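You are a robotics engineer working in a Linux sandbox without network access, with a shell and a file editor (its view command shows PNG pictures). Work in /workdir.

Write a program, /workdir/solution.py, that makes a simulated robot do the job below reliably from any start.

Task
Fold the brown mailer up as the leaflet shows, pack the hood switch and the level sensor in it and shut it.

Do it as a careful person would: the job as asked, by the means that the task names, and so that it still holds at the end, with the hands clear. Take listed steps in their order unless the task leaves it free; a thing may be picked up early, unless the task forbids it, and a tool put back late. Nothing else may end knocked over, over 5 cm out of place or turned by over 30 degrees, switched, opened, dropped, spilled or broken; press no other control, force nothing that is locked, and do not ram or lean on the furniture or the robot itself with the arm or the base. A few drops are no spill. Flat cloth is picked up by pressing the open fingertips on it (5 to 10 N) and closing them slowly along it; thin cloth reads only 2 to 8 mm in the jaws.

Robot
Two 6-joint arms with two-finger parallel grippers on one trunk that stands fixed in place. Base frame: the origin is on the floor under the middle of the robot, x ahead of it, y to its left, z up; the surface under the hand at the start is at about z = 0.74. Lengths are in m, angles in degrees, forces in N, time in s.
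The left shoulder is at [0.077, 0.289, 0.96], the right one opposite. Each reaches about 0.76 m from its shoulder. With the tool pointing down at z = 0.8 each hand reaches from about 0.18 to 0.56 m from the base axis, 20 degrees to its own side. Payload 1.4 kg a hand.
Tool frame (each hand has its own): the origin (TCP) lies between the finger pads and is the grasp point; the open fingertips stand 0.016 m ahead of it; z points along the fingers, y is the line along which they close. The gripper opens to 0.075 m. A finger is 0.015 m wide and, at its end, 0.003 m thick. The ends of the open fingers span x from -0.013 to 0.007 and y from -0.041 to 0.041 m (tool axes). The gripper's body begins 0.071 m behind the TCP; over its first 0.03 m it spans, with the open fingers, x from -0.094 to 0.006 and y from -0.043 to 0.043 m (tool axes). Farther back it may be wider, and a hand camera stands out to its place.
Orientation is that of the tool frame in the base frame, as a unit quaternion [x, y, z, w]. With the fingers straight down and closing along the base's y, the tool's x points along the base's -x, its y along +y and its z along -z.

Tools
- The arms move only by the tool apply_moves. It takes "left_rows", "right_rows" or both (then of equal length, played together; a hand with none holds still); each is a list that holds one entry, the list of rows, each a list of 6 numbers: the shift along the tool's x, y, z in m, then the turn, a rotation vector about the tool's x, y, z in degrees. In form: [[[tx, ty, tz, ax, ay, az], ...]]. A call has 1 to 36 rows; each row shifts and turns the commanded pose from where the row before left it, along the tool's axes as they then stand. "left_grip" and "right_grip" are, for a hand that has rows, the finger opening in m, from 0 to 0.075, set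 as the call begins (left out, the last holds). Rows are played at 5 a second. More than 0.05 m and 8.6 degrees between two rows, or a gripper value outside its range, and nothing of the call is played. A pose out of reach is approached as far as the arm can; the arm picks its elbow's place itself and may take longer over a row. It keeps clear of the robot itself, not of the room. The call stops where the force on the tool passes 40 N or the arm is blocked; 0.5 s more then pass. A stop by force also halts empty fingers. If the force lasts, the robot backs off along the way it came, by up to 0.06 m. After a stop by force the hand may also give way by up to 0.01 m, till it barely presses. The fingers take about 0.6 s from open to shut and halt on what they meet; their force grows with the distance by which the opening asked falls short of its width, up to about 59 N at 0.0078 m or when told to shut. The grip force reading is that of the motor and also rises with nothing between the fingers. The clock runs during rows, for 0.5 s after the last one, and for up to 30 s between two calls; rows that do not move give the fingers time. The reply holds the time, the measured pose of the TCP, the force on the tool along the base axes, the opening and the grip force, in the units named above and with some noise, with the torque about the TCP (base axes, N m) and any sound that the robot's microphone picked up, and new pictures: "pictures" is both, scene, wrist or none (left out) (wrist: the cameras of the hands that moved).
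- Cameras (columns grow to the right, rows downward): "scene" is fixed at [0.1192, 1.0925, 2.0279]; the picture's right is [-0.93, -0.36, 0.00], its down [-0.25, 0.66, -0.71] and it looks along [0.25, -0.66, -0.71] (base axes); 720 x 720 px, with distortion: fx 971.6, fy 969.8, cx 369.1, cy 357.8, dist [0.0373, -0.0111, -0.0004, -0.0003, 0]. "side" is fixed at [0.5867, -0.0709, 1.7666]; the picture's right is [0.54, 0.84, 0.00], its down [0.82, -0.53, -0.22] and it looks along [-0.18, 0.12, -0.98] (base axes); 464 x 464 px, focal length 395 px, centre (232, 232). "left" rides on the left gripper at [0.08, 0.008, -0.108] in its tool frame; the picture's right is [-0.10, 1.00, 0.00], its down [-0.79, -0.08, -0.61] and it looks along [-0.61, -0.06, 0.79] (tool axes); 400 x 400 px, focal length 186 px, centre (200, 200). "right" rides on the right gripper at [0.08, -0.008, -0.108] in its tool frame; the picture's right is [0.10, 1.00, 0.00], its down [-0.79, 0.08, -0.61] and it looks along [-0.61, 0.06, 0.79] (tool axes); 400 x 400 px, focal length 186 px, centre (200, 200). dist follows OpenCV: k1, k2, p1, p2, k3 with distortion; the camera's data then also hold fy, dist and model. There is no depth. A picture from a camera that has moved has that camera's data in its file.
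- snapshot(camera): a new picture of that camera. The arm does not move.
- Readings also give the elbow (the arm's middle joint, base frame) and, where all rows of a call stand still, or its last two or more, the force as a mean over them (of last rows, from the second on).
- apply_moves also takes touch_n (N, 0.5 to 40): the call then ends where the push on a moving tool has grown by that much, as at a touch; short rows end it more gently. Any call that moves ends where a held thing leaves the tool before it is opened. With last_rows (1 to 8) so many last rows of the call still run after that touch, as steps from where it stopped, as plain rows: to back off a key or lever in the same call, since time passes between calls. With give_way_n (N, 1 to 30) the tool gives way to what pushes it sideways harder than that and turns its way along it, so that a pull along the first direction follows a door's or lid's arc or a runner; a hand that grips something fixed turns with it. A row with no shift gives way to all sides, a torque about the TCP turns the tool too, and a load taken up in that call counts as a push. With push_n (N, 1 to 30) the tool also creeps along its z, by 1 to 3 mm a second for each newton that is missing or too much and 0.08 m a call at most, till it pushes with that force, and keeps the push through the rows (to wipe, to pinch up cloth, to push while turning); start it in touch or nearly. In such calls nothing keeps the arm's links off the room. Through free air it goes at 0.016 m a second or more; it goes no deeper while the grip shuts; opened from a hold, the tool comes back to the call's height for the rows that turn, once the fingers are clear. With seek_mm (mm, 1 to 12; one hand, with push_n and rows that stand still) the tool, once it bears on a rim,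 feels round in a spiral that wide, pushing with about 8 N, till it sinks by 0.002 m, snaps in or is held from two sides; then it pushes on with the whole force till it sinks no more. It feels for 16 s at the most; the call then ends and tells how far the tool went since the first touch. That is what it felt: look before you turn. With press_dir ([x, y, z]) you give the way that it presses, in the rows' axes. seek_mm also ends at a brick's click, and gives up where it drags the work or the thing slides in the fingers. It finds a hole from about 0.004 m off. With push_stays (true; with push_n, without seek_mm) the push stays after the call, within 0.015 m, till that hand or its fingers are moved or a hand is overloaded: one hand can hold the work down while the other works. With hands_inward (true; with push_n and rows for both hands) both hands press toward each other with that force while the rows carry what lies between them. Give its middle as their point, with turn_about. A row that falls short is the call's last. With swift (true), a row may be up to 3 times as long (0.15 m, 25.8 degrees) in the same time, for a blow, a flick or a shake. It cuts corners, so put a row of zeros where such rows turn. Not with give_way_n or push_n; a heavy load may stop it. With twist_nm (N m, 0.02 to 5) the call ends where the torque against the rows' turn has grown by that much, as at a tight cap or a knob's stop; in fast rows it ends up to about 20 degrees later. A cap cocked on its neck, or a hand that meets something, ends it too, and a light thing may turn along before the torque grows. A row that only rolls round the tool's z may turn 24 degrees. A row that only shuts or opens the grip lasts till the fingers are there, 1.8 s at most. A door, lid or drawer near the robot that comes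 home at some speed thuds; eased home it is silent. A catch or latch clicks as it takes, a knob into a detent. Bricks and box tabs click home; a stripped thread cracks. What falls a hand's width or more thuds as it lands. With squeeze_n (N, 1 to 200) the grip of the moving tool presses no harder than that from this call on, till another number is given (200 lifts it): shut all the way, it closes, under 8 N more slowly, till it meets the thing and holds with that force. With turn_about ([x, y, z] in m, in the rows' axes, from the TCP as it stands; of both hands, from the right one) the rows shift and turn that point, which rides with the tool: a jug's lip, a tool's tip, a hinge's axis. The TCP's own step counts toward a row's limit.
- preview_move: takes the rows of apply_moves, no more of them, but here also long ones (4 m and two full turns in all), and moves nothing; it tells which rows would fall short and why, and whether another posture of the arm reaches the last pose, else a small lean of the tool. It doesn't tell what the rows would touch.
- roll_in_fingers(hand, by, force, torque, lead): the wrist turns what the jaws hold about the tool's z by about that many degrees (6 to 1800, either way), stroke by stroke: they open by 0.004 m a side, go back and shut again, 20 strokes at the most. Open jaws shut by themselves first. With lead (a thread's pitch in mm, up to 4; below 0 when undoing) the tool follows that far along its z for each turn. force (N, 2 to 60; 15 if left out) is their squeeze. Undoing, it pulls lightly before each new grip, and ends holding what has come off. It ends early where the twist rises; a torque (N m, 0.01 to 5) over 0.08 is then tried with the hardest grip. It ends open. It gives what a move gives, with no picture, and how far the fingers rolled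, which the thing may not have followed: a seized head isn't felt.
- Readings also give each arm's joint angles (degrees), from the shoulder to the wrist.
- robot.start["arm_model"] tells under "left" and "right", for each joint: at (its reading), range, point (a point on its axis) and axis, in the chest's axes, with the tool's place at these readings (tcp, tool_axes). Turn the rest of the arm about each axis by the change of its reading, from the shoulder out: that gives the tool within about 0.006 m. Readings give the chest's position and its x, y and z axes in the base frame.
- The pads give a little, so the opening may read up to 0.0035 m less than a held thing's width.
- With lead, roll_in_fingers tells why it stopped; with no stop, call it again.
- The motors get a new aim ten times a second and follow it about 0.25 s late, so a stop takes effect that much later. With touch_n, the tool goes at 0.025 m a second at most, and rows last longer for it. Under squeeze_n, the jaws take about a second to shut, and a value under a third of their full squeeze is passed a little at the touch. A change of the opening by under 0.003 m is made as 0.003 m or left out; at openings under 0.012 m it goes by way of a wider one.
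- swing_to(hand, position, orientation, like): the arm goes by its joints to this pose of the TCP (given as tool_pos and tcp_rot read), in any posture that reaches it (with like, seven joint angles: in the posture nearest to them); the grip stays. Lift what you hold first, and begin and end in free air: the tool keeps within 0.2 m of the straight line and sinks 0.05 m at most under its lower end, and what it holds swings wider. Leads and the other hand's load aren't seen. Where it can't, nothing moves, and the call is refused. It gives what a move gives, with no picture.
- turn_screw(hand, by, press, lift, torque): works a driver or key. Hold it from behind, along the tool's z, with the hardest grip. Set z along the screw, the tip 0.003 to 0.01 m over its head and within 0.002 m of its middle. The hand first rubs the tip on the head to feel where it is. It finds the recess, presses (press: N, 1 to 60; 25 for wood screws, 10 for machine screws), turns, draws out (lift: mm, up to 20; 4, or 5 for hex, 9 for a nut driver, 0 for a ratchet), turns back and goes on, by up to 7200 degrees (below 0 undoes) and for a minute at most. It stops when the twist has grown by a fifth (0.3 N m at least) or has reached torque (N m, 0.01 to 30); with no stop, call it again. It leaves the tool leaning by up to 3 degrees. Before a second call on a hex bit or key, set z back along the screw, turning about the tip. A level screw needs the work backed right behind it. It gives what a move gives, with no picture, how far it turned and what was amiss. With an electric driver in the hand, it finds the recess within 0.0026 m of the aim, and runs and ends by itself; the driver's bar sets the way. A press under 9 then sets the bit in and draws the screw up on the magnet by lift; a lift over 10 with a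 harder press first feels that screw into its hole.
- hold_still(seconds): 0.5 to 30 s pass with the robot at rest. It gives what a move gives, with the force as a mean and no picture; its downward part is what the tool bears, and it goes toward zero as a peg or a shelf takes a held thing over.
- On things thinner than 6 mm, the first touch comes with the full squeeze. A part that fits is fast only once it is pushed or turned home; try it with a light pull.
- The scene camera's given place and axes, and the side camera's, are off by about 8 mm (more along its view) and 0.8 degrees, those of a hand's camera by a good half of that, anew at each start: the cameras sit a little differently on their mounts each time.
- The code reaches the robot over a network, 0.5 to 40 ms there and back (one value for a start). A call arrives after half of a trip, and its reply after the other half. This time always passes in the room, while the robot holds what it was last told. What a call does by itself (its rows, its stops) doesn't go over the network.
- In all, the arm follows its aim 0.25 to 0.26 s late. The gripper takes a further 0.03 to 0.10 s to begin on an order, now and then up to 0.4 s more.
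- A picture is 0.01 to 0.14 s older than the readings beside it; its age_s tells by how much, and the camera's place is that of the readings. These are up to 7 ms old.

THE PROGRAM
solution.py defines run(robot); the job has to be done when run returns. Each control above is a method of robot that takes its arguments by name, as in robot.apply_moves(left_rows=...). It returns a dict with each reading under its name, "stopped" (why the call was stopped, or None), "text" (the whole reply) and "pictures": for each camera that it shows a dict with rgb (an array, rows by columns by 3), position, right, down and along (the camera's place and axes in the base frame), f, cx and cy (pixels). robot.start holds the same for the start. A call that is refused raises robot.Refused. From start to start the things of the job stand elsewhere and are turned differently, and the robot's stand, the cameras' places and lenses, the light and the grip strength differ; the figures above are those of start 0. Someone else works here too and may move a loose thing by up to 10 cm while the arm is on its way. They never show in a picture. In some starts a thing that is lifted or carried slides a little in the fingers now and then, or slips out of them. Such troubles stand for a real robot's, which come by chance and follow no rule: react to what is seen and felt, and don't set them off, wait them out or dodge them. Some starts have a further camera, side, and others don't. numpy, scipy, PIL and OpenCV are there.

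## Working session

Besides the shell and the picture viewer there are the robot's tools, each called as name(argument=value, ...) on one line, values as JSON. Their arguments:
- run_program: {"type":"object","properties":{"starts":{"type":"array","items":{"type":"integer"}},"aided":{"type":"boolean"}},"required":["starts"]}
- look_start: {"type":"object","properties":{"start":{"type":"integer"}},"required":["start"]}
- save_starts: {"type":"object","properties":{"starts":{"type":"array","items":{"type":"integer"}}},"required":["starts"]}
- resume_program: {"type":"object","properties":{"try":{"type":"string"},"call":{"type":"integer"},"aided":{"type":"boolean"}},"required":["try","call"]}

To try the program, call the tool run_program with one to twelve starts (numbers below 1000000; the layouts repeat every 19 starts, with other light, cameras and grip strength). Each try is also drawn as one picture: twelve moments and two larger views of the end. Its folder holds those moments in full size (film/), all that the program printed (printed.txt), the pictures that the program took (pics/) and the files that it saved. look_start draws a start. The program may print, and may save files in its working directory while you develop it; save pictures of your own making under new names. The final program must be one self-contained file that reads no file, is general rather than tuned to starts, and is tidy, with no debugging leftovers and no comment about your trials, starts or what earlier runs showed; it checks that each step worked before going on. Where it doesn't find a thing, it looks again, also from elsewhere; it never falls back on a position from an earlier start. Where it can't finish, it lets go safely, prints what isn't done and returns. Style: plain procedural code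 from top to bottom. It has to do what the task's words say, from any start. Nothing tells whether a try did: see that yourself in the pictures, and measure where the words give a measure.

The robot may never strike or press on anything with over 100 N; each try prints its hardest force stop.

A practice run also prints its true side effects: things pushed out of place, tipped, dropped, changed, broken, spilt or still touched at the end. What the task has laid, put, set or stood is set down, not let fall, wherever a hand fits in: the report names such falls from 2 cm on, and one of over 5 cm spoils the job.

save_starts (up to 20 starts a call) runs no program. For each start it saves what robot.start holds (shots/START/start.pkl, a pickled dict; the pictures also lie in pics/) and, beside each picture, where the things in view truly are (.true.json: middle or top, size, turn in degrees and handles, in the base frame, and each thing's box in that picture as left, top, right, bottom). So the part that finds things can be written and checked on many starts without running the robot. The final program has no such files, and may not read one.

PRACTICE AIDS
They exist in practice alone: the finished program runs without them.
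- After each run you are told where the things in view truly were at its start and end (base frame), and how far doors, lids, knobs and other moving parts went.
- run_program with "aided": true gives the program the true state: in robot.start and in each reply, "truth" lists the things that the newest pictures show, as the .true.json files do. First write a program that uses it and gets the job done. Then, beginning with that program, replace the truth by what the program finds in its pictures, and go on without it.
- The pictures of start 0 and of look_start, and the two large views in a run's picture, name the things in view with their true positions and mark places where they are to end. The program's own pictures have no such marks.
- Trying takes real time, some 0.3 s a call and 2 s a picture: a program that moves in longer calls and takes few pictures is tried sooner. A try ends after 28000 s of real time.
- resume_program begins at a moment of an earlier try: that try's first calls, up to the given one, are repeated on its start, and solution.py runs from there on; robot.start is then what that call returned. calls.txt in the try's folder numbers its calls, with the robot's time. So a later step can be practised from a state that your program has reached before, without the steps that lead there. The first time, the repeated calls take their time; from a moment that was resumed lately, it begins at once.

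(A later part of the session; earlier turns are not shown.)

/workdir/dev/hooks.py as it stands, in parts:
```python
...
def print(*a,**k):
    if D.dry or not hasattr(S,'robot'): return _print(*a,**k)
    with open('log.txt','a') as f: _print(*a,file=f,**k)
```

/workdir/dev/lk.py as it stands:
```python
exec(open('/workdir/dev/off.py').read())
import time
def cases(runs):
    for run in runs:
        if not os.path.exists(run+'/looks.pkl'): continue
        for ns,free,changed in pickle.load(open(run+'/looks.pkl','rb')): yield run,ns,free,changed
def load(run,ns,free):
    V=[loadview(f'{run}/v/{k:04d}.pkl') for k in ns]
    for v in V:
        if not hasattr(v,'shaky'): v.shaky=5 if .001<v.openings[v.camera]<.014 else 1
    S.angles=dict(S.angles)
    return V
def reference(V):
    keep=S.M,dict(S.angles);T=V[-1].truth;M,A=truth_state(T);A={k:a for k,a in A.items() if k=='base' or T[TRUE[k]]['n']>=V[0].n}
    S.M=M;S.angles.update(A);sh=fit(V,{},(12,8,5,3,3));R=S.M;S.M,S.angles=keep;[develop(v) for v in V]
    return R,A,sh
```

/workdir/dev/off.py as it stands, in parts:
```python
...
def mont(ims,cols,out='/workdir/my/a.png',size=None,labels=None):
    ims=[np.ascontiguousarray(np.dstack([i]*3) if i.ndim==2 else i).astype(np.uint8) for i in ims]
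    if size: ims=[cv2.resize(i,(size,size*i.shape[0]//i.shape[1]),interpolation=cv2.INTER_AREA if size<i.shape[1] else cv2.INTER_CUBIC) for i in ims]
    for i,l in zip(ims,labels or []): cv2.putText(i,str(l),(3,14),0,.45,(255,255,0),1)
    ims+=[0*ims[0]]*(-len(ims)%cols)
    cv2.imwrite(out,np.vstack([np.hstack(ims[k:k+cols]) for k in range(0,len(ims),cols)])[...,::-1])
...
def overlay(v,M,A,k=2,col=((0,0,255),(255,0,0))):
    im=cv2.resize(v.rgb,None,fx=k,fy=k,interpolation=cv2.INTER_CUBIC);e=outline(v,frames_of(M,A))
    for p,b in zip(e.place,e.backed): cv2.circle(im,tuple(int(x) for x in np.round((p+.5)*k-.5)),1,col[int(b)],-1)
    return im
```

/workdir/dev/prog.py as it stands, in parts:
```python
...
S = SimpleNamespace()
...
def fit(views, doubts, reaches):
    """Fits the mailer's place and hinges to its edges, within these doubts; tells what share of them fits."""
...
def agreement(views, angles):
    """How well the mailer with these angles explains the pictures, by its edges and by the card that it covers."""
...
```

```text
truly, at the start (base frame, m): brown mailer middle [0.441, -0.029, 0.741], turned -88.0 degrees; hood switch middle [0.491, 0.303, 0.748], turned -63.0 degrees; brown mailer inside top [0.445, -0.029, 0.743], turned -88.0 degrees; level sensor middle [0.547, -0.329, 0.748], turned -83.0 degrees; brown mailer left front ear middle [0.363, 0.074, 0.741], turned to -0.0 degrees (shut 90.0, open 0.0); brown mailer left wall top middle [0.437, 0.117, 0.741], turned to -0.0 degrees (shut 90.0, open 0.0); brown mailer left inner wall middle [0.436, 0.147, 0.741], turned to -0.0 degrees (shut 90.0, open 0.0); brown mailer left outer wall middle [0.438, 0.087, 0.741], turned to -0.0 degrees (shut 90.0, open 0.0); brown mailer front wall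 middle [0.365, -0.032, 0.741], turned to 0.0 degrees (shut 90.0, open 0.0); brown mailer left back ear middle [0.513, 0.079, 0.741], turned to 0.0 degrees (shut 90.0, open 0.0); brown mailer back wall middle [0.518, -0.027, 0.741], turned to -0.0 degrees (shut 90.0, open 0.0); brown mailer right front ear middle [0.37, -0.138, 0.741], turned to -0.0 degrees (shut 90.0, open 0.0); brown mailer left lid wing middle [0.59, 0.072, 0.741], turned to 0.0 degrees (shut 90.0, open 0.0); brown mailer right outer wall middle [0.445, -0.145, 0.741], turned to -0.0 degrees (shut 90.0, open 0.0); brown mailer lid middle [0.593, -0.024, 0.741], turned to -0.0 degrees (shut 90.0, open 0.0); brown mailer right wall top middle [0.446, -0.176, 0.741], turned to -0.0 degrees (shut 90.0, open 0.0)
truly, at the end (base frame, m): brown mailer middle [0.402, 0.044, 0.741], turned -100.0 degrees; brown mailer inside top [0.406, 0.043, 0.743], turned -100.0 degrees; level sensor middle [0.39, 0.014, 0.751], turned -37.0 degrees; brown mailer right wall top middle [0.388, -0.04, 0.797], turned to 83.6 degrees (shut 90.0, open 0.0); brown mailer left wall top middle [0.416, 0.128, 0.796], turned to 93.9 degrees (shut 90.0, open 0.0); brown mailer right outer wall middle [0.387, -0.044, 0.769], turned to 89.5 degrees (shut 90.0, open 0.0); brown mailer left outer wall middle [0.417, 0.131, 0.769], turned to 89.5 degrees (shut 90.0, open 0.0); brown mailer right front ear middle [0.36, -0.035, 0.768], turned to 89.4 degrees (shut 90.0, open 0.0); brown mailer right lid wing middle [0.39, -0.032, 0.774], turned to 90.4 degrees (shut 90.0, open 0.0); brown mailer right inner wall middle [0.388, -0.037, 0.771], turned to 95.6 degrees (shut 90.0, open 0.0); brown mailer left lid wing middle [0.416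, 0.12, 0.774], turned to 88.9 degrees (shut 90.0, open 0.0); brown mailer left front ear middle [0.389, 0.132, 0.768], turned to 89.4 degrees (shut 90.0, open 0.0); brown mailer left inner wall middle [0.416, 0.124, 0.769], turned to 85.4 degrees (shut 90.0, open 0.0); brown mailer right back ear middle [0.415, -0.045, 0.767], turned to 89.5 degrees (shut 90.0, open 0.0); brown mailer left back ear middle [0.443, 0.123, 0.767], turned to 89.6 degrees (shut 90.0, open 0.0); brown mailer lid middle [0.402, 0.044, 0.794], turned to 91.5 degrees (shut 90.0, open 0.0)
truly, parts that move: brown mailer left front ear turns from 90 (shut) to 0 (open) degrees: -0 at the start, -29.4 to 149.6 on the way, 89.4 at the end; brown mailer left wall top turns from 90 (shut) to 0 (open) degrees: -0 at the start, -0 to 98.8 on the way, 93.9 at the end; brown mailer left inner wall turns from 90 (shut) to 0 (open) degrees: -0 at the start, -0.1 to 110 on the way, 85.4 at the end; brown mailer left outer wall turns from 90 (shut) to 0 (open) degrees: -0 at the start, -0 to 90.5 on the way, 89.5 at the end; brown mailer front wall turns from 90 (shut) to 0 (open) degrees: 0 at the start, 0 to 92.9 on the way, 89.2 at the end; brown mailer left back ear turns from 90 (shut) to 0 (open) degrees: 0 at the start, -26.1 to 172 on the way, 89.6 at the end; brown mailer back wall turns from 90 (shut) to 0 (open) degrees: -0 at the start, -0 to 146.7 on the way, 91.2 at the end; brown mailer right front ear turns from 90 (shut) to 0 (open) degrees: -0 at the start, -28 to 162.1 on the way, 89.4 at the end
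The mailer is folded, packed and shut.

start 96: the program ran to its end; ended at 731 s after 469 calls; force stops 0; side effects: none; picture: runs/121_start96/film.png
truly, at the start (base frame, m): brown mailer middle [0.371, -0.105, 0.741], turned -101.0 degrees; hood switch middle [0.504, 0.081, 0.748], turned -116.0 degrees; brown mailer inside top [0.375, -0.106, 0.743], turned -101.0 degrees; level sensor middle [0.373, -0.487, 0.748], turned -95.0 degrees; brown mailer right inner wall middle [0.337, -0.278, 0.741], turned to -0.0 degrees (shut 90.0, open 0.0); brown mailer right wall top middle [0.343, -0.249, 0.741], turned to -0.0 degrees (shut 90.0, open 0.0); brown mailer right front ear middle [0.277, -0.194, 0.741], turned to -0.0 degrees (shut 90.0, open 0.0); brown mailer right outer wall middle [0.349, -0.219, 0.741], turned to -0.0 degrees (shut 90.0, open 0.0); brown mailer right back ear middle [0.424, -0.224, 0.741], turned to 0.0 degrees (shut 90.0, open 0.0); brown mailer front wall middle [0.297, -0.09, 0.741], turned to 0.0 degrees (shut 90.0, open 0.0); brown mailer right lid wing middle [0.501, -0.229, 0.741], turned to 0.0 degrees (shut 90.0, open 0.0); brown mailer back wall middle [0.447, -0.12, 0.741], turned to -0.0 degrees (shut 90.0, open 0.0); brown mailer lid middle [0.52, -0.134, 0.741], turned to -0.0 degrees (shut 90.0, open 0.0); brown mailer left front ear middle [0.319, 0.014, 0.741], turned to -0.0 degrees (shut 90.0, open 0.0); brown mailer left outer wall middle [0.394, 0.009, 0.741], turned to -0.0 degrees (shut 90.0, open 0.0); brown mailer left back ear middle [0.466, -0.015, 0.741], turned to 0.0 degrees (shut 90.0, open 0.0)
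truly, at the end (base frame, m): brown mailer middle [0.393, 0.045, 0.741], turned -102.0 degrees; hood switch middle [0.404, 0.077, 0.751], turned -13.0 degrees; brown mailer inside top [0.397, 0.044, 0.743], turned -102.0 degrees; level sensor middle [0.373, 0.017, 0.751], turned -45.0 degrees; brown mailer right wall top middle [0.375, -0.038, 0.797], turned to 90.5 degrees (shut 90.0, open 0.0); brown mailer left wall top middle [0.412, 0.129, 0.796], turned to 93.9 degrees (shut 90.0, open 0.0); brown mailer right outer wall middle [0.374, -0.041, 0.769], turned to 89.5 degrees (shut 90.0, open 0.0); brown mailer right front ear middle [0.347, -0.032, 0.768], turned to 89.4 degrees (shut 90.0, open 0.0); brown mailer right lid wing middle [0.378, -0.03, 0.774], turned to 90.9 degrees (shut 90.0, open 0.0); brown mailer right inner wall middle [0.376, -0.034, 0.77], turned to 88.8 degrees (shut 90.0, open 0.0); brown mailer left outer wall middle [0.412, 0.132, 0.769], turned to 89.5 degrees (shut 90.0, open 0.0); brown mailer left front ear middle [0.384, 0.135, 0.768], turned to 89.4 degrees (shut 90.0, open 0.0); brown mailer left lid wing middle [0.411, 0.12, 0.774], turned to 89.8 degrees (shut 90.0, open 0.0); brown mailer right back ear middle [0.402, -0.044, 0.767], turned to 89.4 degrees (shut 90.0, open 0.0); brown mailer left inner wall middle [0.411, 0.125, 0.769], turned to 85.3 degrees (shut 90.0, open 0.0); brown mailer left back ear middle [0.438, 0.123, 0.767], turned to 89.4 degrees (shut 90.0, open 0.0)
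truly, parts that move: brown mailer right inner wall turns from 90 (shut) to 0 (open) degrees: -0 at the start, -0 to 102.1 on the way, 88.8 at the end; brown mailer right wall top turns from 90 (shut) to 0 (open) degrees: -0 at the start, -0 to 98.1 on the way, 90.5 at the end; brown mailer right front ear turns from 90 (shut) to 0 (open) degrees: -0 at the start, -27.3 to 158.4 on the way, 89.4 at the end; brown mailer right outer wall turns from 90 (shut) to 0 (open) degrees: -0 at the start, -0 to 90.5 on the way, 89.5 at the end; brown mailer right back ear turns from 90 (shut) to 0 (open) degrees: 0 at the start, -30.1 to 172 on the way, 89.4 at the end; brown mailer front wall turns from 90 (shut) to 0 (open) degrees: 0 at the start, 0 to 92.9 on the way, 89.2 at the end; brown mailer right lid wing turns from 90 (shut) to 0 (open) degrees: 0 at the start, -1.3 to 172 on the way, 90.9 at the end; brown mailer back wall turns from 90 (shut) to 0 (open) degrees: -0 at the start, -0 to 147.6 on the way, 91.2 at the end
The mailer is folded, packed and shut.

start 97: the program ran to its end; ended at 906 s after 590 calls; force stops 0; side effects: none; picture: runs/121_start97/film.png
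truly, at the start (base frame, m): brown mailer middle [0.433, -0.058, 0.741], turned -134.0 degrees; hood switch middle [0.63, 0.282, 0.748], turned -123.0 degrees; brown mailer inside top [0.436, -0.061, 0.743], turned -134.0 degrees; level sensor middle [0.444, -0.333, 0.748], turned -134.0 degrees; brown mailer right wall top middle [0.331, -0.164, 0.741], turned to -0.0 degrees (shut 90.0, open 0.0); brown mailer right outer wall middle [0.353, -0.142, 0.741], turned to -0.0 degrees (shut 90.0, open 0.0); brown mailer right inner wall middle [0.31, -0.185, 0.741], turned to -0.0 degrees (shut 90.0, open 0.0); brown mailer right back ear middle [0.413, -0.187, 0.741], turned to 0.0 degrees (shut 90.0, open 0.0); brown mailer right front ear middle [0.306, -0.082, 0.741], turned to -0.0 degrees (shut 90.0, open 0.0); brown mailer right lid wing middle [0.475, -0.233, 0.741], turned to 0.0 degrees (shut 90.0, open 0.0); brown mailer back wall middle [0.488, -0.112, 0.741], turned to -0.0 degrees (shut 90.0, open 0.0); brown mailer front wall middle [0.379, -0.005, 0.741], turned to 0.0 degrees (shut 90.0, open 0.0); brown mailer lid middle [0.542, -0.164, 0.741], turned to -0.0 degrees (shut 90.0, open 0.0); brown mailer tuck flap middle [0.593, -0.213, 0.741], turned to -0.0 degrees (shut 90.0, open 0.0); brown mailer left back ear middle [0.561, -0.034, 0.741], turned to 0.0 degrees (shut 90.0, open 0.0); brown mailer left outer wall middle [0.514, 0.025, 0.741], turned to -0.0 degrees (shut 90.0, open 0.0)
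truly, at the end (base frame, m): brown mailer middle [0.397, 0.028, 0.741], turned -102.0 degrees; hood switch middle [0.396, 0.062, 0.751], turned 174.0 degrees; brown mailer inside top [0.401, 0.028, 0.743], turned -102.0 degrees; level sensor middle [0.391, 0.001, 0.751], turned 139.0 degrees; brown mailer left wall top middle [0.414, 0.112, 0.796], turned to 93.9 degrees (shut 90.0, open 0.0); brown mailer right wall top middle [0.38, -0.055, 0.797], turned to 85.9 degrees (shut 90.0, open 0.0); brown mailer left outer wall middle [0.415, 0.115, 0.769], turned to 89.5 degrees (shut 90.0, open 0.0); brown mailer left front ear middle [0.387, 0.117, 0.768], turned to 89.4 degrees (shut 90.0, open 0.0); brown mailer left lid wing middle [0.414, 0.104, 0.774], turned to 88.8 degrees (shut 90.0, open 0.0); brown mailer right outer wall middle [0.379, -0.058, 0.769], turned to 89.5 degrees (shut 90.0, open 0.0); brown mailer left inner wall middle [0.413, 0.108, 0.769], turned to 85.3 degrees (shut 90.0, open 0.0); brown mailer right front ear middle [0.352, -0.049, 0.768], turned to 89.4 degrees (shut 90.0, open 0.0); brown mailer right inner wall middle [0.38, -0.051, 0.77], turned to 93.4 degrees (shut 90.0, open 0.0); brown mailer left back ear middle [0.441, 0.106, 0.767], turned to 89.4 degrees (shut 90.0, open 0.0); brown mailer right back ear middle [0.406, -0.061, 0.767], turned to 89.4 degrees (shut 90.0, open 0.0); brown mailer lid middle [0.397, 0.028, 0.794], turned to 91.5 degrees (shut 90.0, open 0.0)
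truly, parts that move: brown mailer right wall top turns from 90 (shut) to 0 (open) degrees: -0 at the start, -0 to 98.6 on the way, 85.9 at the end; brown mailer right outer wall turns from 90 (shut) to 0 (open) degrees: -0 at the start, -0 to 90.5 on the way, 89.5 at the end; brown mailer right inner wall turns from 90 (shut) to 0 (open) degrees: -0 at the start, -0 to 104.9 on the way, 93.4 at the end; brown mailer right back ear turns from 90 (shut) to 0 (open) degrees: 0 at the start, -28.1 to 172 on the way, 89.4 at the end; brown mailer right front ear turns from 90 (shut) to 0 (open) degrees: -0 at the start, -27.4 to 134 on the way, 89.4 at the end; brown mailer right lid wing turns from 90 (shut) to 0 (open) degrees: 0 at the start, -12.4 to 164.5 on the way, 88.9 at the end; brown mailer back wall turns from 90 (shut) to 0 (open) degrees: -0 at the start, -0 to 147 on the way, 91.2 at the end; brown mailer front wall turns from 90 (shut) to 0 (open) degrees: 0 at the start, 0 to 92.9 on the way, 89.2 at the end
trying again, since the hinge "tuck" stands at only 45 degrees
trying again, since the hinge "left wing" stands at only 84 degrees
trying again, since a flap has caught on a wall
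The mailer is folded, packed and shut.

start 98: the program ran to its end; ended at 804 s after 521 calls; force stops 0; side effects: none; picture: runs/121_start98/film.png
truly, at the start (base frame, m): brown mailer middle [0.43, 0.027, 0.741], turned -111.0 degrees; hood switch middle [0.494, 0.356, 0.748], turned -81.0 degrees; brown mailer inside top [0.434, 0.026, 0.743], turned -111.0 degrees; level sensor middle [0.462, -0.302, 0.748], turned -89.0 degrees; brown mailer left front ear middle [0.399, 0.153, 0.741], turned to -0.0 degrees (shut 90.0, open 0.0); brown mailer front wall middle [0.36, 0.055, 0.741], turned to 0.0 degrees (shut 90.0, open 0.0); brown mailer right front ear middle [0.322, -0.044, 0.741], turned to -0.0 degrees (shut 90.0, open 0.0); brown mailer left outer wall middle [0.473, 0.135, 0.741], turned to -0.0 degrees (shut 90.0, open 0.0); brown mailer right inner wall middle [0.366, -0.137, 0.741], turned to -0.0 degrees (shut 90.0, open 0.0); brown mailer right wall top middle [0.377, -0.109, 0.741], turned to -0.0 degrees (shut 90.0, open 0.0); brown mailer left wall top middle [0.484, 0.164, 0.741], turned to -0.0 degrees (shut 90.0, open 0.0); brown mailer right outer wall middle [0.388, -0.081, 0.741], turned to -0.0 degrees (shut 90.0, open 0.0); brown mailer left inner wall middle [0.495, 0.192, 0.741], turned to -0.0 degrees (shut 90.0, open 0.0); brown mailer left back ear middle [0.539, 0.099, 0.741], turned to 0.0 degrees (shut 90.0, open 0.0); brown mailer back wall middle [0.502, -0.001, 0.741], turned to -0.0 degrees (shut 90.0, open 0.0); brown mailer right back ear middle [0.462, -0.099, 0.741], turned to 0.0 degrees (shut 90.0, open 0.0)
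truly, at the end (base frame, m): brown mailer middle [0.399, -0.046, 0.741], turned -81.0 degrees; hood switch middle [0.384, -0.012, 0.751], turned -168.0 degrees; brown mailer inside top [0.403, -0.045, 0.743], turned -81.0 degrees; level sensor middle [0.392, -0.072, 0.751], turned -19.0 degrees; brown mailer left wall top middle [0.386, 0.038, 0.796], turned to 90.7 degrees (shut 90.0, open 0.0); brown mailer right wall top middle [0.412, -0.13, 0.796], turned to 94.2 degrees (shut 90.0, open 0.0); brown mailer left outer wall middle [0.386, 0.042, 0.769], turned to 89.5 degrees (shut 90.0, open 0.0); brown mailer left front ear middle [0.359, 0.034, 0.768], turned to 89.4 degrees (shut 90.0, open 0.0); brown mailer left lid wing middle [0.389, 0.03, 0.774], turned to 90.6 degrees (shut 90.0, open 0.0); brown mailer right outer wall middle [0.413, -0.134, 0.769], turned to 89.5 degrees (shut 90.0, open 0.0); brown mailer left inner wall middle [0.387, 0.034, 0.77], turned to 88.6 degrees (shut 90.0, open 0.0); brown mailer right front ear middle [0.384, -0.134, 0.768], turned to 89.4 degrees (shut 90.0, open 0.0); brown mailer right lid wing middle [0.412, -0.121, 0.774], turned to 93.8 degrees (shut 90.0, open 0.0); brown mailer right inner wall middle [0.411, -0.127, 0.769], turned to 85.0 degrees (shut 90.0, open 0.0); brown mailer left back ear middle [0.413, 0.042, 0.767], turned to 89.4 degrees (shut 90.0, open 0.0); brown mailer right back ear middle [0.439, -0.126, 0.767], turned to 89.7 degrees (shut 90.0, open 0.0)
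truly, parts that move: brown mailer left front ear turns from 90 (shut) to 0 (open) degrees: -0 at the start, -28.5 to 156.5 on the way, 89.4 at the end; brown mailer front wall turns from 90 (shut) to 0 (open) degrees: 0 at the start, 0 to 92.9 on the way, 89.2 at the end; brown mailer right front ear turns from 90 (shut) to 0 (open) degrees: -0 at the start, -29.4 to 157.8 on the way, 89.4 at the end; brown mailer left outer wall turns from 90 (shut) to 0 (open) degrees: -0 at the start, -0 to 90.6 on the way, 89.5 at the end; brown mailer right inner wall turns from 90 (shut) to 0 (open) degrees: -0 at the start, -0.1 to 110.7 on the way, 85 at the end; brown mailer right wall top turns from 90 (shut) to 0 (open) degrees: -0 at the start, -0 to 98.8 on the way, 94.2 at the end; brown mailer left wall top turns from 90 (shut) to 0 (open) degrees: -0 at the start, -0 to 97.3 on the way, 90.7 at the end; brown mailer right outer wall turns from 90 (shut) to 0 (open) degrees: -0 at the start, -0 to 90.5 on the way, 89.5 at the end
trying again, since the hinge "right wing" stands at only 84 degrees
The mailer is folded, packed and shut.

start 101: the program ran to its end; ended at 1039 s after 658 calls; force stops 0; side effects: none; picture: runs/121_start101/film.png
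truly, at the start (base frame, m): brown mailer middle [0.443, 0.048, 0.741], turned -52.0 degrees; hood switch middle [0.443, 0.412, 0.748], turned -104.0 degrees; brown mailer inside top [0.446, 0.05, 0.743], turned -52.0 degrees; level sensor middle [0.597, -0.2, 0.748], turned -77.0 degrees; brown mailer left inner wall middle [0.334, 0.187, 0.741], turned to -0.0 degrees (shut 90.0, open 0.0); brown mailer left wall top middle [0.352, 0.163, 0.741], turned to -0.0 degrees (shut 90.0, open 0.0); brown mailer left outer wall middle [0.372, 0.139, 0.741], turned to -0.0 degrees (shut 90.0, open 0.0); brown mailer left back ear middle [0.437, 0.178, 0.741], turned to 0.0 degrees (shut 90.0, open 0.0); brown mailer left front ear middle [0.319, 0.085, 0.741], turned to -0.0 degrees (shut 90.0, open 0.0); brown mailer left lid wing middle [0.503, 0.218, 0.741], turned to 0.0 degrees (shut 90.0, open 0.0); brown mailer back wall middle [0.504, 0.095, 0.741], turned to -0.0 degrees (shut 90.0, open 0.0); brown mailer front wall middle [0.383, 0.001, 0.741], turned to 0.0 degrees (shut 90.0, open 0.0); brown mailer lid middle [0.562, 0.141, 0.741], turned to -0.0 degrees (shut 90.0, open 0.0); brown mailer tuck flap middle [0.618, 0.186, 0.741], turned to -0.0 degrees (shut 90.0, open 0.0); brown mailer right back ear middle [0.568, 0.011, 0.741], turned to 0.0 degrees (shut 90.0, open 0.0); brown mailer right outer wall middle [0.515, -0.043, 0.741], turned to -0.0 degrees (shut 90.0, open 0.0)
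truly, at the end (base frame, m): brown mailer middle [0.388, -0.028, 0.741], turned -76.0 degrees; hood switch middle [0.379, 0.002, 0.751], turned -165.0 degrees; brown mailer inside top [0.392, -0.027, 0.743], turned -76.0 degrees; level sensor middle [0.394, -0.052, 0.751], turned -18.0 degrees; brown mailer right wall top middle [0.408, -0.11, 0.796], turned to 93.9 degrees (shut 90.0, open 0.0); brown mailer left wall top middle [0.368, 0.055, 0.797], turned to 89.5 degrees (shut 90.0, open 0.0); brown mailer right outer wall middle [0.409, -0.114, 0.769], turned to 89.5 degrees (shut 90.0, open 0.0); brown mailer right front ear middle [0.381, -0.117, 0.768], turned to 89.4 degrees (shut 90.0, open 0.0); brown mailer right lid wing middle [0.407, -0.102, 0.774], turned to 90.7 degrees (shut 90.0, open 0.0); brown mailer right inner wall middle [0.408, -0.107, 0.769], turned to 85.3 degrees (shut 90.0, open 0.0); brown mailer left outer wall middle [0.367, 0.058, 0.769], turned to 89.5 degrees (shut 90.0, open 0.0); brown mailer left front ear middle [0.34, 0.048, 0.768], turned to 89.4 degrees (shut 90.0, open 0.0); brown mailer left lid wing middle [0.371, 0.047, 0.775], turned to 89.8 degrees (shut 90.0, open 0.0); brown mailer left inner wall middle [0.369, 0.051, 0.77], turned to 89.7 degrees (shut 90.0, open 0.0); brown mailer right back ear middle [0.435, -0.104, 0.767], turned to 89.7 degrees (shut 90.0, open 0.0); brown mailer left back ear middle [0.394, 0.061, 0.767], turned to 89.4 degrees (shut 90.0, open 0.0)
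truly, parts that move: brown mailer left inner wall turns from 90 (shut) to 0 (open) degrees: -0 at the start, -0 to 111.7 on the way, 89.7 at the end; brown mailer left wall top turns from 90 (shut) to 0 (open) degrees: -0 at the start, -0 to 98.6 on the way, 89.5 at the end; brown mailer left outer wall turns from 90 (shut) to 0 (open) degrees: -0 at the start, -0 to 90.4 on the way, 89.5 at the end; brown mailer left back ear turns from 90 (shut) to 0 (open) degrees: 0 at the start, -26.8 to 170 on the way, 89.4 at the end; brown mailer left front ear turns from 90 (shut) to 0 (open) degrees: -0 at the start, -26 to 161.4 on the way, 89.4 at the end; brown mailer left lid wing turns from 90 (shut) to 0 (open) degrees: 0 at the start, -1.3 to 162.1 on the way, 89.8 at the end; brown mailer back wall turns from 90 (shut) to 0 (open) degrees: -0 at the start, -0 to 146.6 on the way, 91.2 at the end; brown mailer front wall turns from 90 (shut) to 0 (open) degrees: 0 at the start, 0 to 92.9 on the way, 89.2 at the end
trying again, since the hinge "left outer" stands at only 1 degrees
trying again, since the hinge "lid" stands at only 51 degrees
The mailer is folded, packed and shut.

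start 102: the program ran to its end; ended at 811 s after 521 calls; force stops 0; side effects: none; picture: runs/121_start102/film.png
truly, at the start (base frame, m): brown mailer middle [0.466, 0.094, 0.741], turned -124.0 degrees; hood switch middle [0.555, 0.365, 0.748], turned -69.0 degrees; brown mailer inside top [0.47, 0.092, 0.743], turned -124.0 degrees; level sensor middle [0.519, -0.227, 0.748], turned -107.0 degrees; brown mailer left front ear middle [0.464, 0.224, 0.741], turned to -0.0 degrees (shut 90.0, open 0.0); brown mailer right inner wall middle [0.367, -0.052, 0.741], turned to -0.0 degrees (shut 90.0, open 0.0)
truly, at the end (base frame, m): brown mailer middle [0.401, -0.038, 0.741], turned -79.0 degrees; hood switch middle [0.4, -0.003, 0.751], turned 11.0 degrees; brown mailer inside top [0.405, -0.038, 0.743], turned -79.0 degrees; level sensor middle [0.404, -0.07, 0.751], turned -140.0 degrees; brown mailer left wall top middle [0.386, 0.045, 0.797], turned to 87.6 degrees (shut 90.0, open 0.0); brown mailer right wall top middle [0.417, -0.122, 0.796], turned to 94.2 degrees (shut 90.0, open 0.0); brown mailer left outer wall middle [0.385, 0.049, 0.769], turned to 89.5 degrees (shut 90.0, open 0.0); brown mailer right outer wall middle [0.418, -0.125, 0.769], turned to 89.5 degrees (shut 90.0, open 0.0); brown mailer left front ear middle [0.358, 0.04, 0.768], turned to 89.4 degrees (shut 90.0, open 0.0); brown mailer left lid wing middle [0.388, 0.037, 0.774], turned to 90.3 degrees (shut 90.0, open 0.0); brown mailer left inner wall middle [0.386, 0.042, 0.77], turned to 91.6 degrees (shut 90.0, open 0.0); brown mailer right front ear middle [0.389, -0.127, 0.768], turned to 89.4 degrees (shut 90.0, open 0.0); brown mailer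 right lid wing middle [0.416, -0.113, 0.774], turned to 92.6 degrees (shut 90.0, open 0.0); brown mailer right inner wall middle [0.416, -0.118, 0.769], turned to 85.0 degrees (shut 90.0, open 0.0); brown mailer left back ear middle [0.413, 0.05, 0.767], turned to 89.4 degrees (shut 90.0, open 0.0); brown mailer right back ear middle [0.444, -0.117, 0.767], turned to 89.9 degrees (shut 90.0, open 0.0)
truly, parts that move: brown mailer left front ear turns from 90 (shut) to 0 (open) degrees: -0 at the start, -27.8 to 163.2 on the way, 89.4 at the end; brown mailer right inner wall turns from 90 (shut) to 0 (open) degrees: -0 at the start, -0.1 to 112 on the way, 85 at the end; brown mailer front wall turns from 90 (shut) to 0 (open) degrees: 0 at the start, 0 to 92.9 on the way, 89.2 at the end; brown mailer right front ear turns from 90 (shut) to 0 (open) degrees: -0 at the start, -29.5 to 150 on the way, 89.4 at the end; brown mailer right wall top turns from 90 (shut) to 0 (open) degrees: -0 at the start, -0 to 99.2 on the way, 94.2 at the end; brown mailer right outer wall turns from 90 (shut) to 0 (open) degrees: -0 at the start, -0 to 90.5 on the way, 89.5 at the end; brown mailer right back ear turns from 90 (shut) to 0 (open) degrees: 0 at the start, -21.4 to 172 on the way, 89.9 at the end; brown mailer left outer wall turns from 90 (shut) to 0 (open) degrees: -0 at the start, -0 to 90.5 on the way, 89.5 at the end
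trying again, since the hinge "right wing" stands at only 80 degrees
The mailer is folded, packed and shut.

start 103: the program ran to its end; ended at 819 s after 526 calls; force stops 0; side effects: none; picture: runs/121_start103/film.png
truly, at the start (base frame, m): brown mailer middle [0.309, -0.019, 0.741], turned -100.0 degrees; hood switch middle [0.293, 0.318, 0.748], turned -94.0 degrees; brown mailer inside top [0.313, -0.02, 0.743], turned -100.0 degrees; level sensor middle [0.37, -0.275, 0.748], turned -117.0 degrees; brown mailer left outer wall middle [0.328, 0.095, 0.741], turned to -0.0 degrees (shut 90.0, open 0.0); brown mailer left wall top middle [0.333, 0.125, 0.741], turned to -0.0 degrees (shut 90.0, open 0.0); brown mailer left front ear middle [0.252, 0.098, 0.741], turned to -0.0 degrees (shut 90.0, open 0.0); brown mailer left inner wall middle [0.338, 0.155, 0.741], turned to -0.0 degrees (shut 90.0, open 0.0); brown mailer left back ear middle [0.4, 0.073, 0.741], turned to 0.0 degrees (shut 90.0, open 0.0); brown mailer front wall middle [0.234, -0.007, 0.741], turned to 0.0 degrees (shut 90.0, open 0.0); brown mailer back wall middle [0.384, -0.032, 0.741], turned to -0.0 degrees (shut 90.0, open 0.0); brown mailer left lid wing middle [0.475, 0.051, 0.741], turned to 0.0 degrees (shut 90.0, open 0.0); brown mailer right wall top middle [0.285, -0.164, 0.741], turned to -0.0 degrees (shut 90.0, open 0.0); brown mailer right outer wall middle [0.29, -0.134, 0.741], turned to -0.0 degrees (shut 90.0, open 0.0); brown mailer right inner wall middle [0.28, -0.194, 0.741], turned to -0.0 degrees (shut 90.0, open 0.0); brown mailer right back ear middle [0.365, -0.136, 0.741], turned to 0.0 degrees (shut 90.0, open 0.0)
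truly, at the end (base frame, m): brown mailer middle [0.393, 0.043, 0.741], turned -101.0 degrees; hood switch middle [0.404, 0.078, 0.751], turned -12.0 degrees; brown mailer inside top [0.397, 0.042, 0.743], turned -101.0 degrees; level sensor middle [0.385, 0.017, 0.751], turned -163.0 degrees; brown mailer right wall top middle [0.376, -0.041, 0.797], turned to 89.5 degrees (shut 90.0, open 0.0); brown mailer left wall top middle [0.41, 0.126, 0.796], turned to 93.9 degrees (shut 90.0, open 0.0); brown mailer right outer wall middle [0.376, -0.044, 0.769], turned to 89.5 degrees (shut 90.0, open 0.0); brown mailer right front ear middle [0.349, -0.035, 0.768], turned to 89.4 degrees (shut 90.0, open 0.0); brown mailer right inner wall middle [0.377, -0.037, 0.77], turned to 89.7 degrees (shut 90.0, open 0.0); brown mailer left outer wall middle [0.411, 0.13, 0.769], turned to 89.5 degrees (shut 90.0, open 0.0); brown mailer left front ear middle [0.382, 0.132, 0.768], turned to 89.4 degrees (shut 90.0, open 0.0); brown mailer left lid wing middle [0.409, 0.116, 0.775], turned to 94.6 degrees (shut 90.0, open 0.0); brown mailer left inner wall middle [0.409, 0.123, 0.769], turned to 85.3 degrees (shut 90.0, open 0.0); brown mailer right back ear middle [0.403, -0.046, 0.767], turned to 89.4 degrees (shut 90.0, open 0.0); brown mailer left back ear middle [0.437, 0.121, 0.767], turned to 89.4 degrees (shut 90.0, open 0.0); brown mailer lid middle [0.394, 0.043, 0.794], turned to 91.5 degrees (shut 90.0, open 0.0)
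truly, parts that move: brown mailer left outer wall turns from 90 (shut) to 0 (open) degrees: -0 at the start, -0 to 90.5 on the way, 89.5 at the end; brown mailer left wall top turns from 90 (shut) to 0 (open) degrees: -0 at the start, -0 to 98.7 on the way, 93.9 at the end; brown mailer left front ear turns from 90 (shut) to 0 (open) degrees: -0 at the start, -29.2 to 146.9 on the way, 89.4 at the end; brown mailer left inner wall turns from 90 (shut) to 0 (open) degrees: -0 at the start, -0 to 106.4 on the way, 85.3 at the end; brown mailer left back ear turns from 90 (shut) to 0 (open) degrees: 0 at the start, -26.2 to 172 on the way, 89.4 at the end; brown mailer front wall turns from 90 (shut) to 0 (open) degrees: 0 at the start, 0 to 92.9 on the way, 89.2 at the end; brown mailer back wall turns from 90 (shut) to 0 (open) degrees: -0 at the start, -0 to 147.3 on the way, 91.2 at the end; brown mailer left lid wing turns from 90 (shut) to 0 (open) degrees: 0 at the start, -24.7 to 165.3 on the way, 94.6 at the end
trying again, since the hinge "left wing" stands at only 84 degrees
The mailer is folded, packed and shut.
```

```bash
cd /workdir && grep -n -A48 -- "-- sidel" runs/121_start85/log.txt | cut -c1-170
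```

```text
37:-- sidel 222
38-#228 388s  0.85 [428 64 3] e[-0 1 -0.1] lw=-10/-9
39-#236 399s  0.81 [425 -50 -1] e[-2 -0 -0.3]
40-#242 410s  0.83 [423 -57 -2] e[-1 1 -0.1] lo=9/9 lt=5/4 li=4/4
41-  #244 l [-5 151 67] L57 w0.0/35 F 6 0 -6  lo=44 lt=8 li=6
42-  #246 l [-5 85 95] [-4 130 68] L48 w52.2/0 F 0 2 -6  lo=90
43-  #248 l [-6 53 40] [-6 105 39] L39 w52.4/1 F -1 3 5  lbe=94 lo=88 lt=98 li=24
44-  #250 l [20 55 17] [20 92 18] L42 w37.6/1 F -9 5 4  lbe=92 li=48
45-  #252 l [24 64 14] [24 91 14] L43 w27.8/1 F -2 -2 6  lo=90 li=58
46-  #254 l [25 71 14] [25 91 14] L44 w19.6/9 F -2 -3 8  lt=78 li=89
47-  #256 l [26 82 13] L44 w8.6/48 F 7 -8 -5  lbe=90 lt=75 li=105
48-#271 445s lt 0.75 [423 -59 -2] e[-0 -1 -0.1] lbe=89/96 lo=90/44 lt=89/-0 li=90/-0
49-trying again, since the hinge "left outer" stands at only 44 degrees
50-#285 461s lt,lt 0.85 [424 -59 -2] e[-0 2 0.2] lbe=89/96
51-#288 465s  0.85 [424 -59 -2] e[-1 2 0.3] lbe=89/96
52-#295 473s  0.81 [421 -59 -2] e[-2 1 -0.2]
53-  #298 l [-8 174 110] [-7 211 68] L59 w56.4/0 F 2 0 4  lid=-2
54-  #300 l [-5 51 77] [-4 90 37] L57 w56.6/0 F -3 5 -5 
55-  #302 l [-3 33 34] [-2 90 33] L38 w56.6/1 F -5 8 2 
56-  #304 l [23 60 15] [23 97 16] L42 w37.6/0 F -1 0 4 
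57-  #306 l [23 66 9] [23 95 10] L42 w28.6/0 F 0 -3 4 
58-  #308 l [25 75 10] [25 94 10] L43 w18.6/0 F 6 -8 -5 
59-  #310 l [26 83 10] L43 w8.6/40 F 6 -6 0  li=92
60-#356 562s lt 0.76 [420 -61 -3] e[-2 1 -0.1] lbe=89/95 lo=90/45 lt=90/-0 li=89/-0
61-trying again, since the hinge "left outer" stands at only 45 degrees
62-#370 578s lt,lt 0.85 [420 -61 -3] e[0 1 0.0] lbe=89/96
63-#373 582s  0.85 [420 -61 -3] e[-1 1 0.3] lbe=89/95 lt=90/85 li=89/94
64-#380 590s  0.83 [417 -61 -3] e[-1 2 -0.1] lt=90/85
65-  #383 l [-9 175 108] [-9 211 65] L58 w56.0/0 F 0 0 4  lid=-3
66-  #385 l [-5 51 77] [-4 91 37] L57 w56.0/0 F -3 5 -5 
67-  #387 l [-4 34 34] [-3 90 33] L38 w56.0/0 F -5 9 2 
68-  #389 l [24 56 17] [24 94 18] L43 w38.0/0 F -4 1 4 
69-  #391 l [22 66 7] [23 95 7] L42 w29.2/0 F 0 -3 4 
70-  #393 l [26 73 9] [26 92 9] L43 w19.0/0 F 6 -7 -4 
71-  #395 l [26 83 9] L44 w8.6/40 F 5 -7 -1  li=91
72-#440 682s lt 0.72 [416 -62 -3] e[-1 2 -0.1] lbe=89/95 lo=90/45 lt=90/-0 li=89/-0
73-trying again, since the hinge "left outer" stands at only 45 degrees
74-#454 697s lt,lt 0.86 [416 -62 -3] e[-0 1 0.0] lbe=89/96
75-#457 702s  0.83 [416 -62 -3] e[-1 1 0.2] lbe=89/96 lt=90/85
76-#464 710s  0.79 [414 -62 -3] e[-2 0 -0.4] lt=90/85
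77-  #467 l [-11 174 107] [-10 211 65] L58 w56.0/0 F 1 0 5  lid=-2
78-  #469 l [-7 51 76] [-6 91 36] L57 w56.0/0 F -3 6 -5 
79-  #471 l [-5 33 34] [-4 89 33] L38 w56.0/0 F -5 9 2 
80-  #473 l [22 59 14] [22 97 15] L42 w38.0/0 F -3 1 3 
81-  #475 l [24 67 11] [24 96 12] L43 w29.2/0 F 0 -2 5 
82-  #477 l [25 73 10] [25 92 10] L43 w19.2/0 F 3 -5 -2 
83-  #479 l [26 82 10] L43 w8.6/40 F 5 -7 0 
84-#524 806s lt 0.72 [414 -63 -4] e[-2 1 -0.0] lbe=89/95 lo=90/45 lt=90/0 li=89/1
85-trying again, since the hinge "left outer" stands at only 45 degrees
```

```bash
cd /workdir && cat > /tmp/t2.py <<'E'
exec(open('/workdir/dev/lk.py').read())
for run,ns,free,changed in cases(['runs/121_start85']):
    if ns[-1]!=285: continue
    V=load(run,ns,free);R,A,sh=reference(V);S.M=R
    T={**S.angles,**A};W={**T,'left outer':45,'left top':0,'left inner':0}
    S.angles=T;fit(V,{},(8,5,3,3));T=S.angles
    for v in V: print(v.camera,round(agreement([v],T),1),round(agreement([v],W),1))
    mont([overlay(v,S.M,T,1) for v in V]+[(v.card+1)*127 for v in V],4)
E
python /tmp/t2.py
```

```text
left 399.5 299.0
right 402.8 333.7
left 316.0 280.8
right 330.4 286.1
```

View /workdir/my/a.png

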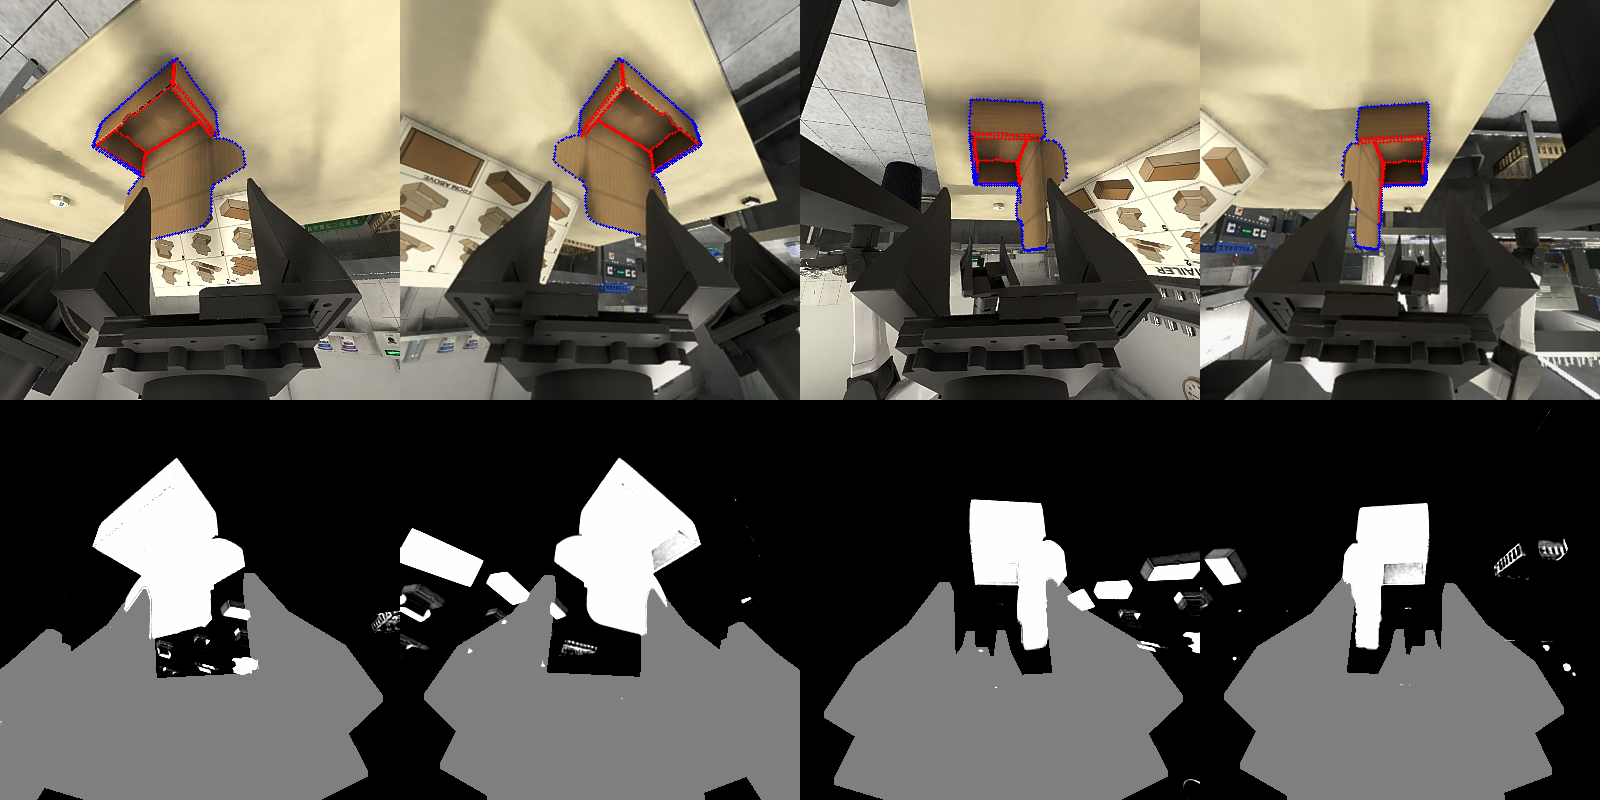

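```bash
cd /workdir && grep -B7 -A3 "does not look" runs/121_start88/log.txt | cut -c1-150; echo; grep -B6 -A4 "not found" runs/121_start93/log.txt | cut -c1-150; echo; grep -A30 -- "-- lid" runs/121_start93/log.txt | cut -c1-150; echo;  grep -B12 -A2 "left outer" runs/121_start101/log.txt | cut -c1-150
```

```text
#362 591s tuck 0.64 [407 6 -3] e[2 1 0.0] base=8/4 lid=8/0 tuck=24/27 lt=84/90 li=95/89
#376 612s tuck 0.72 [406 6 -3] e[1 0 -0.0] tuck=55/53 lt=84/90 li=95/89
-- wingr 376
#381 620s  0.61 [415 -67 -7] e[-3 -1 0.4] base=0/5 lid=-1/1 lt=84/90 li=95/89 rw=-11/-6
#391 632s rw 0.65 [418 -68 -6] e[-2 1 0.2] lt=84/90 li=95/89 rw=24/136
#404 652s rw 0.36 [418 -66 -4] e[5 3 -0.8] base=18/4 lid=19/-1 tuck=55/61 lt=84/90 li=95/89 rw=-3/-12
#409 660s rw 0.38 [418 -66 -4] e[5 1 -0.3] base=18/4 lid=19/-1 tuck=55/64 lt=84/90 li=95/89 rw=-3/-9
trying again, since the mailer does not look as it should
#423 678s lid,rw,lid,rw 0.78 [421 -63 -7] e[-0 0 -0.1] base=0/-0 lid=6/5 lt=84/90 li=95/89
#426 683s  0.79 [421 -63 -7] e[-1 2 0.0] lt=84/90 li=95/89
#434 694s  0.69 [414 12 -4] e[-1 5 0.5] lid=2/-1 lt=84/90 li=95/89

-- packh 291
#303 508s  0.80 [387 -157 -7] e[-1 -1 0.3] lt=85/90
#307 515s  0.80 [387 -157 -7] e[-1 -1 0.0] lt=85/90 li=94/89
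#313 526s  0.90 [387 -157 -7] e[0 -0 -0.1] lt=85/91 li=94/89
labels 224 0.031
-- packl 313
trying again, since the level sensor was not found
#349 564s  0.84 [387 -157 -7] e[-1 -0 0.2] lt=85/90 li=94/89
#360 585s  0.85 [387 -157 -7] e[-1 0 -0.2] lt=85/90 li=94/89
#364 590s  0.80 [387 -157 -7] e[-1 1 -0.1] lt=85/90 li=94/89
#370 602s  0.87 [388 -158 -5] e[-1 -1 0.1] tuck=-1/-5 lt=85/91 li=94/89

-- lidr 486
#492 764s  0.84 [386 -55 -14] e[0 0 0.0] lt=86/90 li=94/89
#505 783s lid 0.81 [386 -55 -14] e[0 -1 0.2] lid=20/22 lt=86/90 li=94/89
  #513 r [13 14 98] [-29 14 97] L38 w41.9/3 F -2 -1 8  lid=42 tuck=115
  #515 r [12 16 95] [-32 15 94] L39 w43.7/3 F 0 -2 10 
  #517 r [11 17 85] [-33 16 82] L39 w43.7/2 F 1 -2 9  lid=54 tuck=121
  #519 r [7 17 85] [-36 17 78] L40 w43.8/3 F 5 3 1  lid=56 tuck=119
  #521 r [3 17 79] [-40 18 70] L40 w43.8/3 F 0 -2 9  lid=64
  #523 r [2 17 76] [-40 17 64] L41 w43.8/2 F 0 -1 7  lid=68 tuck=117
#535 829s lid 0.82 [386 -56 -15] e[0 0 0.1] lid=88/85 tuck=92/85 lt=93/90 li=86/89
The mailer is folded, packed and shut.

-- sidel 191
#195 346s  0.86 [421 -44 -0] e[-1 -1 0.2]
#203 364s F 0.87 [426 -46 -1] e[-0 0 -0.2] F=86/86 rw=-4/1
#209 375s  0.80 [437 -59 -3] e[-3 -1 -0.1] B=89/86 lid=-1/2
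  #211 l [-10 143 72] L58 w0.0/41 F 7 1 -4 
  #213 l [-12 79 95] [-11 123 68] L48 w51.7/0 F 0 1 -6 
  #215 l [-23 64 22] [-22 116 23] L35 w51.7/0 F -4 4 2 
  #217 l [20 55 15] [21 92 16] L43 w37.7/0 F -7 4 4  F=82
  #219 l [26 58 14] [26 87 14] L44 w28.7/0 F -2 2 3 
  #221 l [27 71 15] [27 90 15] L44 w18.7/0 F 5 -5 -3 
  #223 l [27 83 12] L44 w3.4/0 F 1 -1 4  lbe=90
#267 466s lt 0.85 [435 -60 -3] e[-0 0 0.1] F=86/87 B=93/91 lfe=88/88 lbe=84/91 rw=-2/3
trying again, since the hinge "left outer" stands at only 1 degrees
#281 481s lt,lt 0.86 [435 -60 -3] e[-1 1 -0.2] rw=-8/-9
#284 485s  0.85 [435 -60 -3] e[-1 1 -0.2]
```

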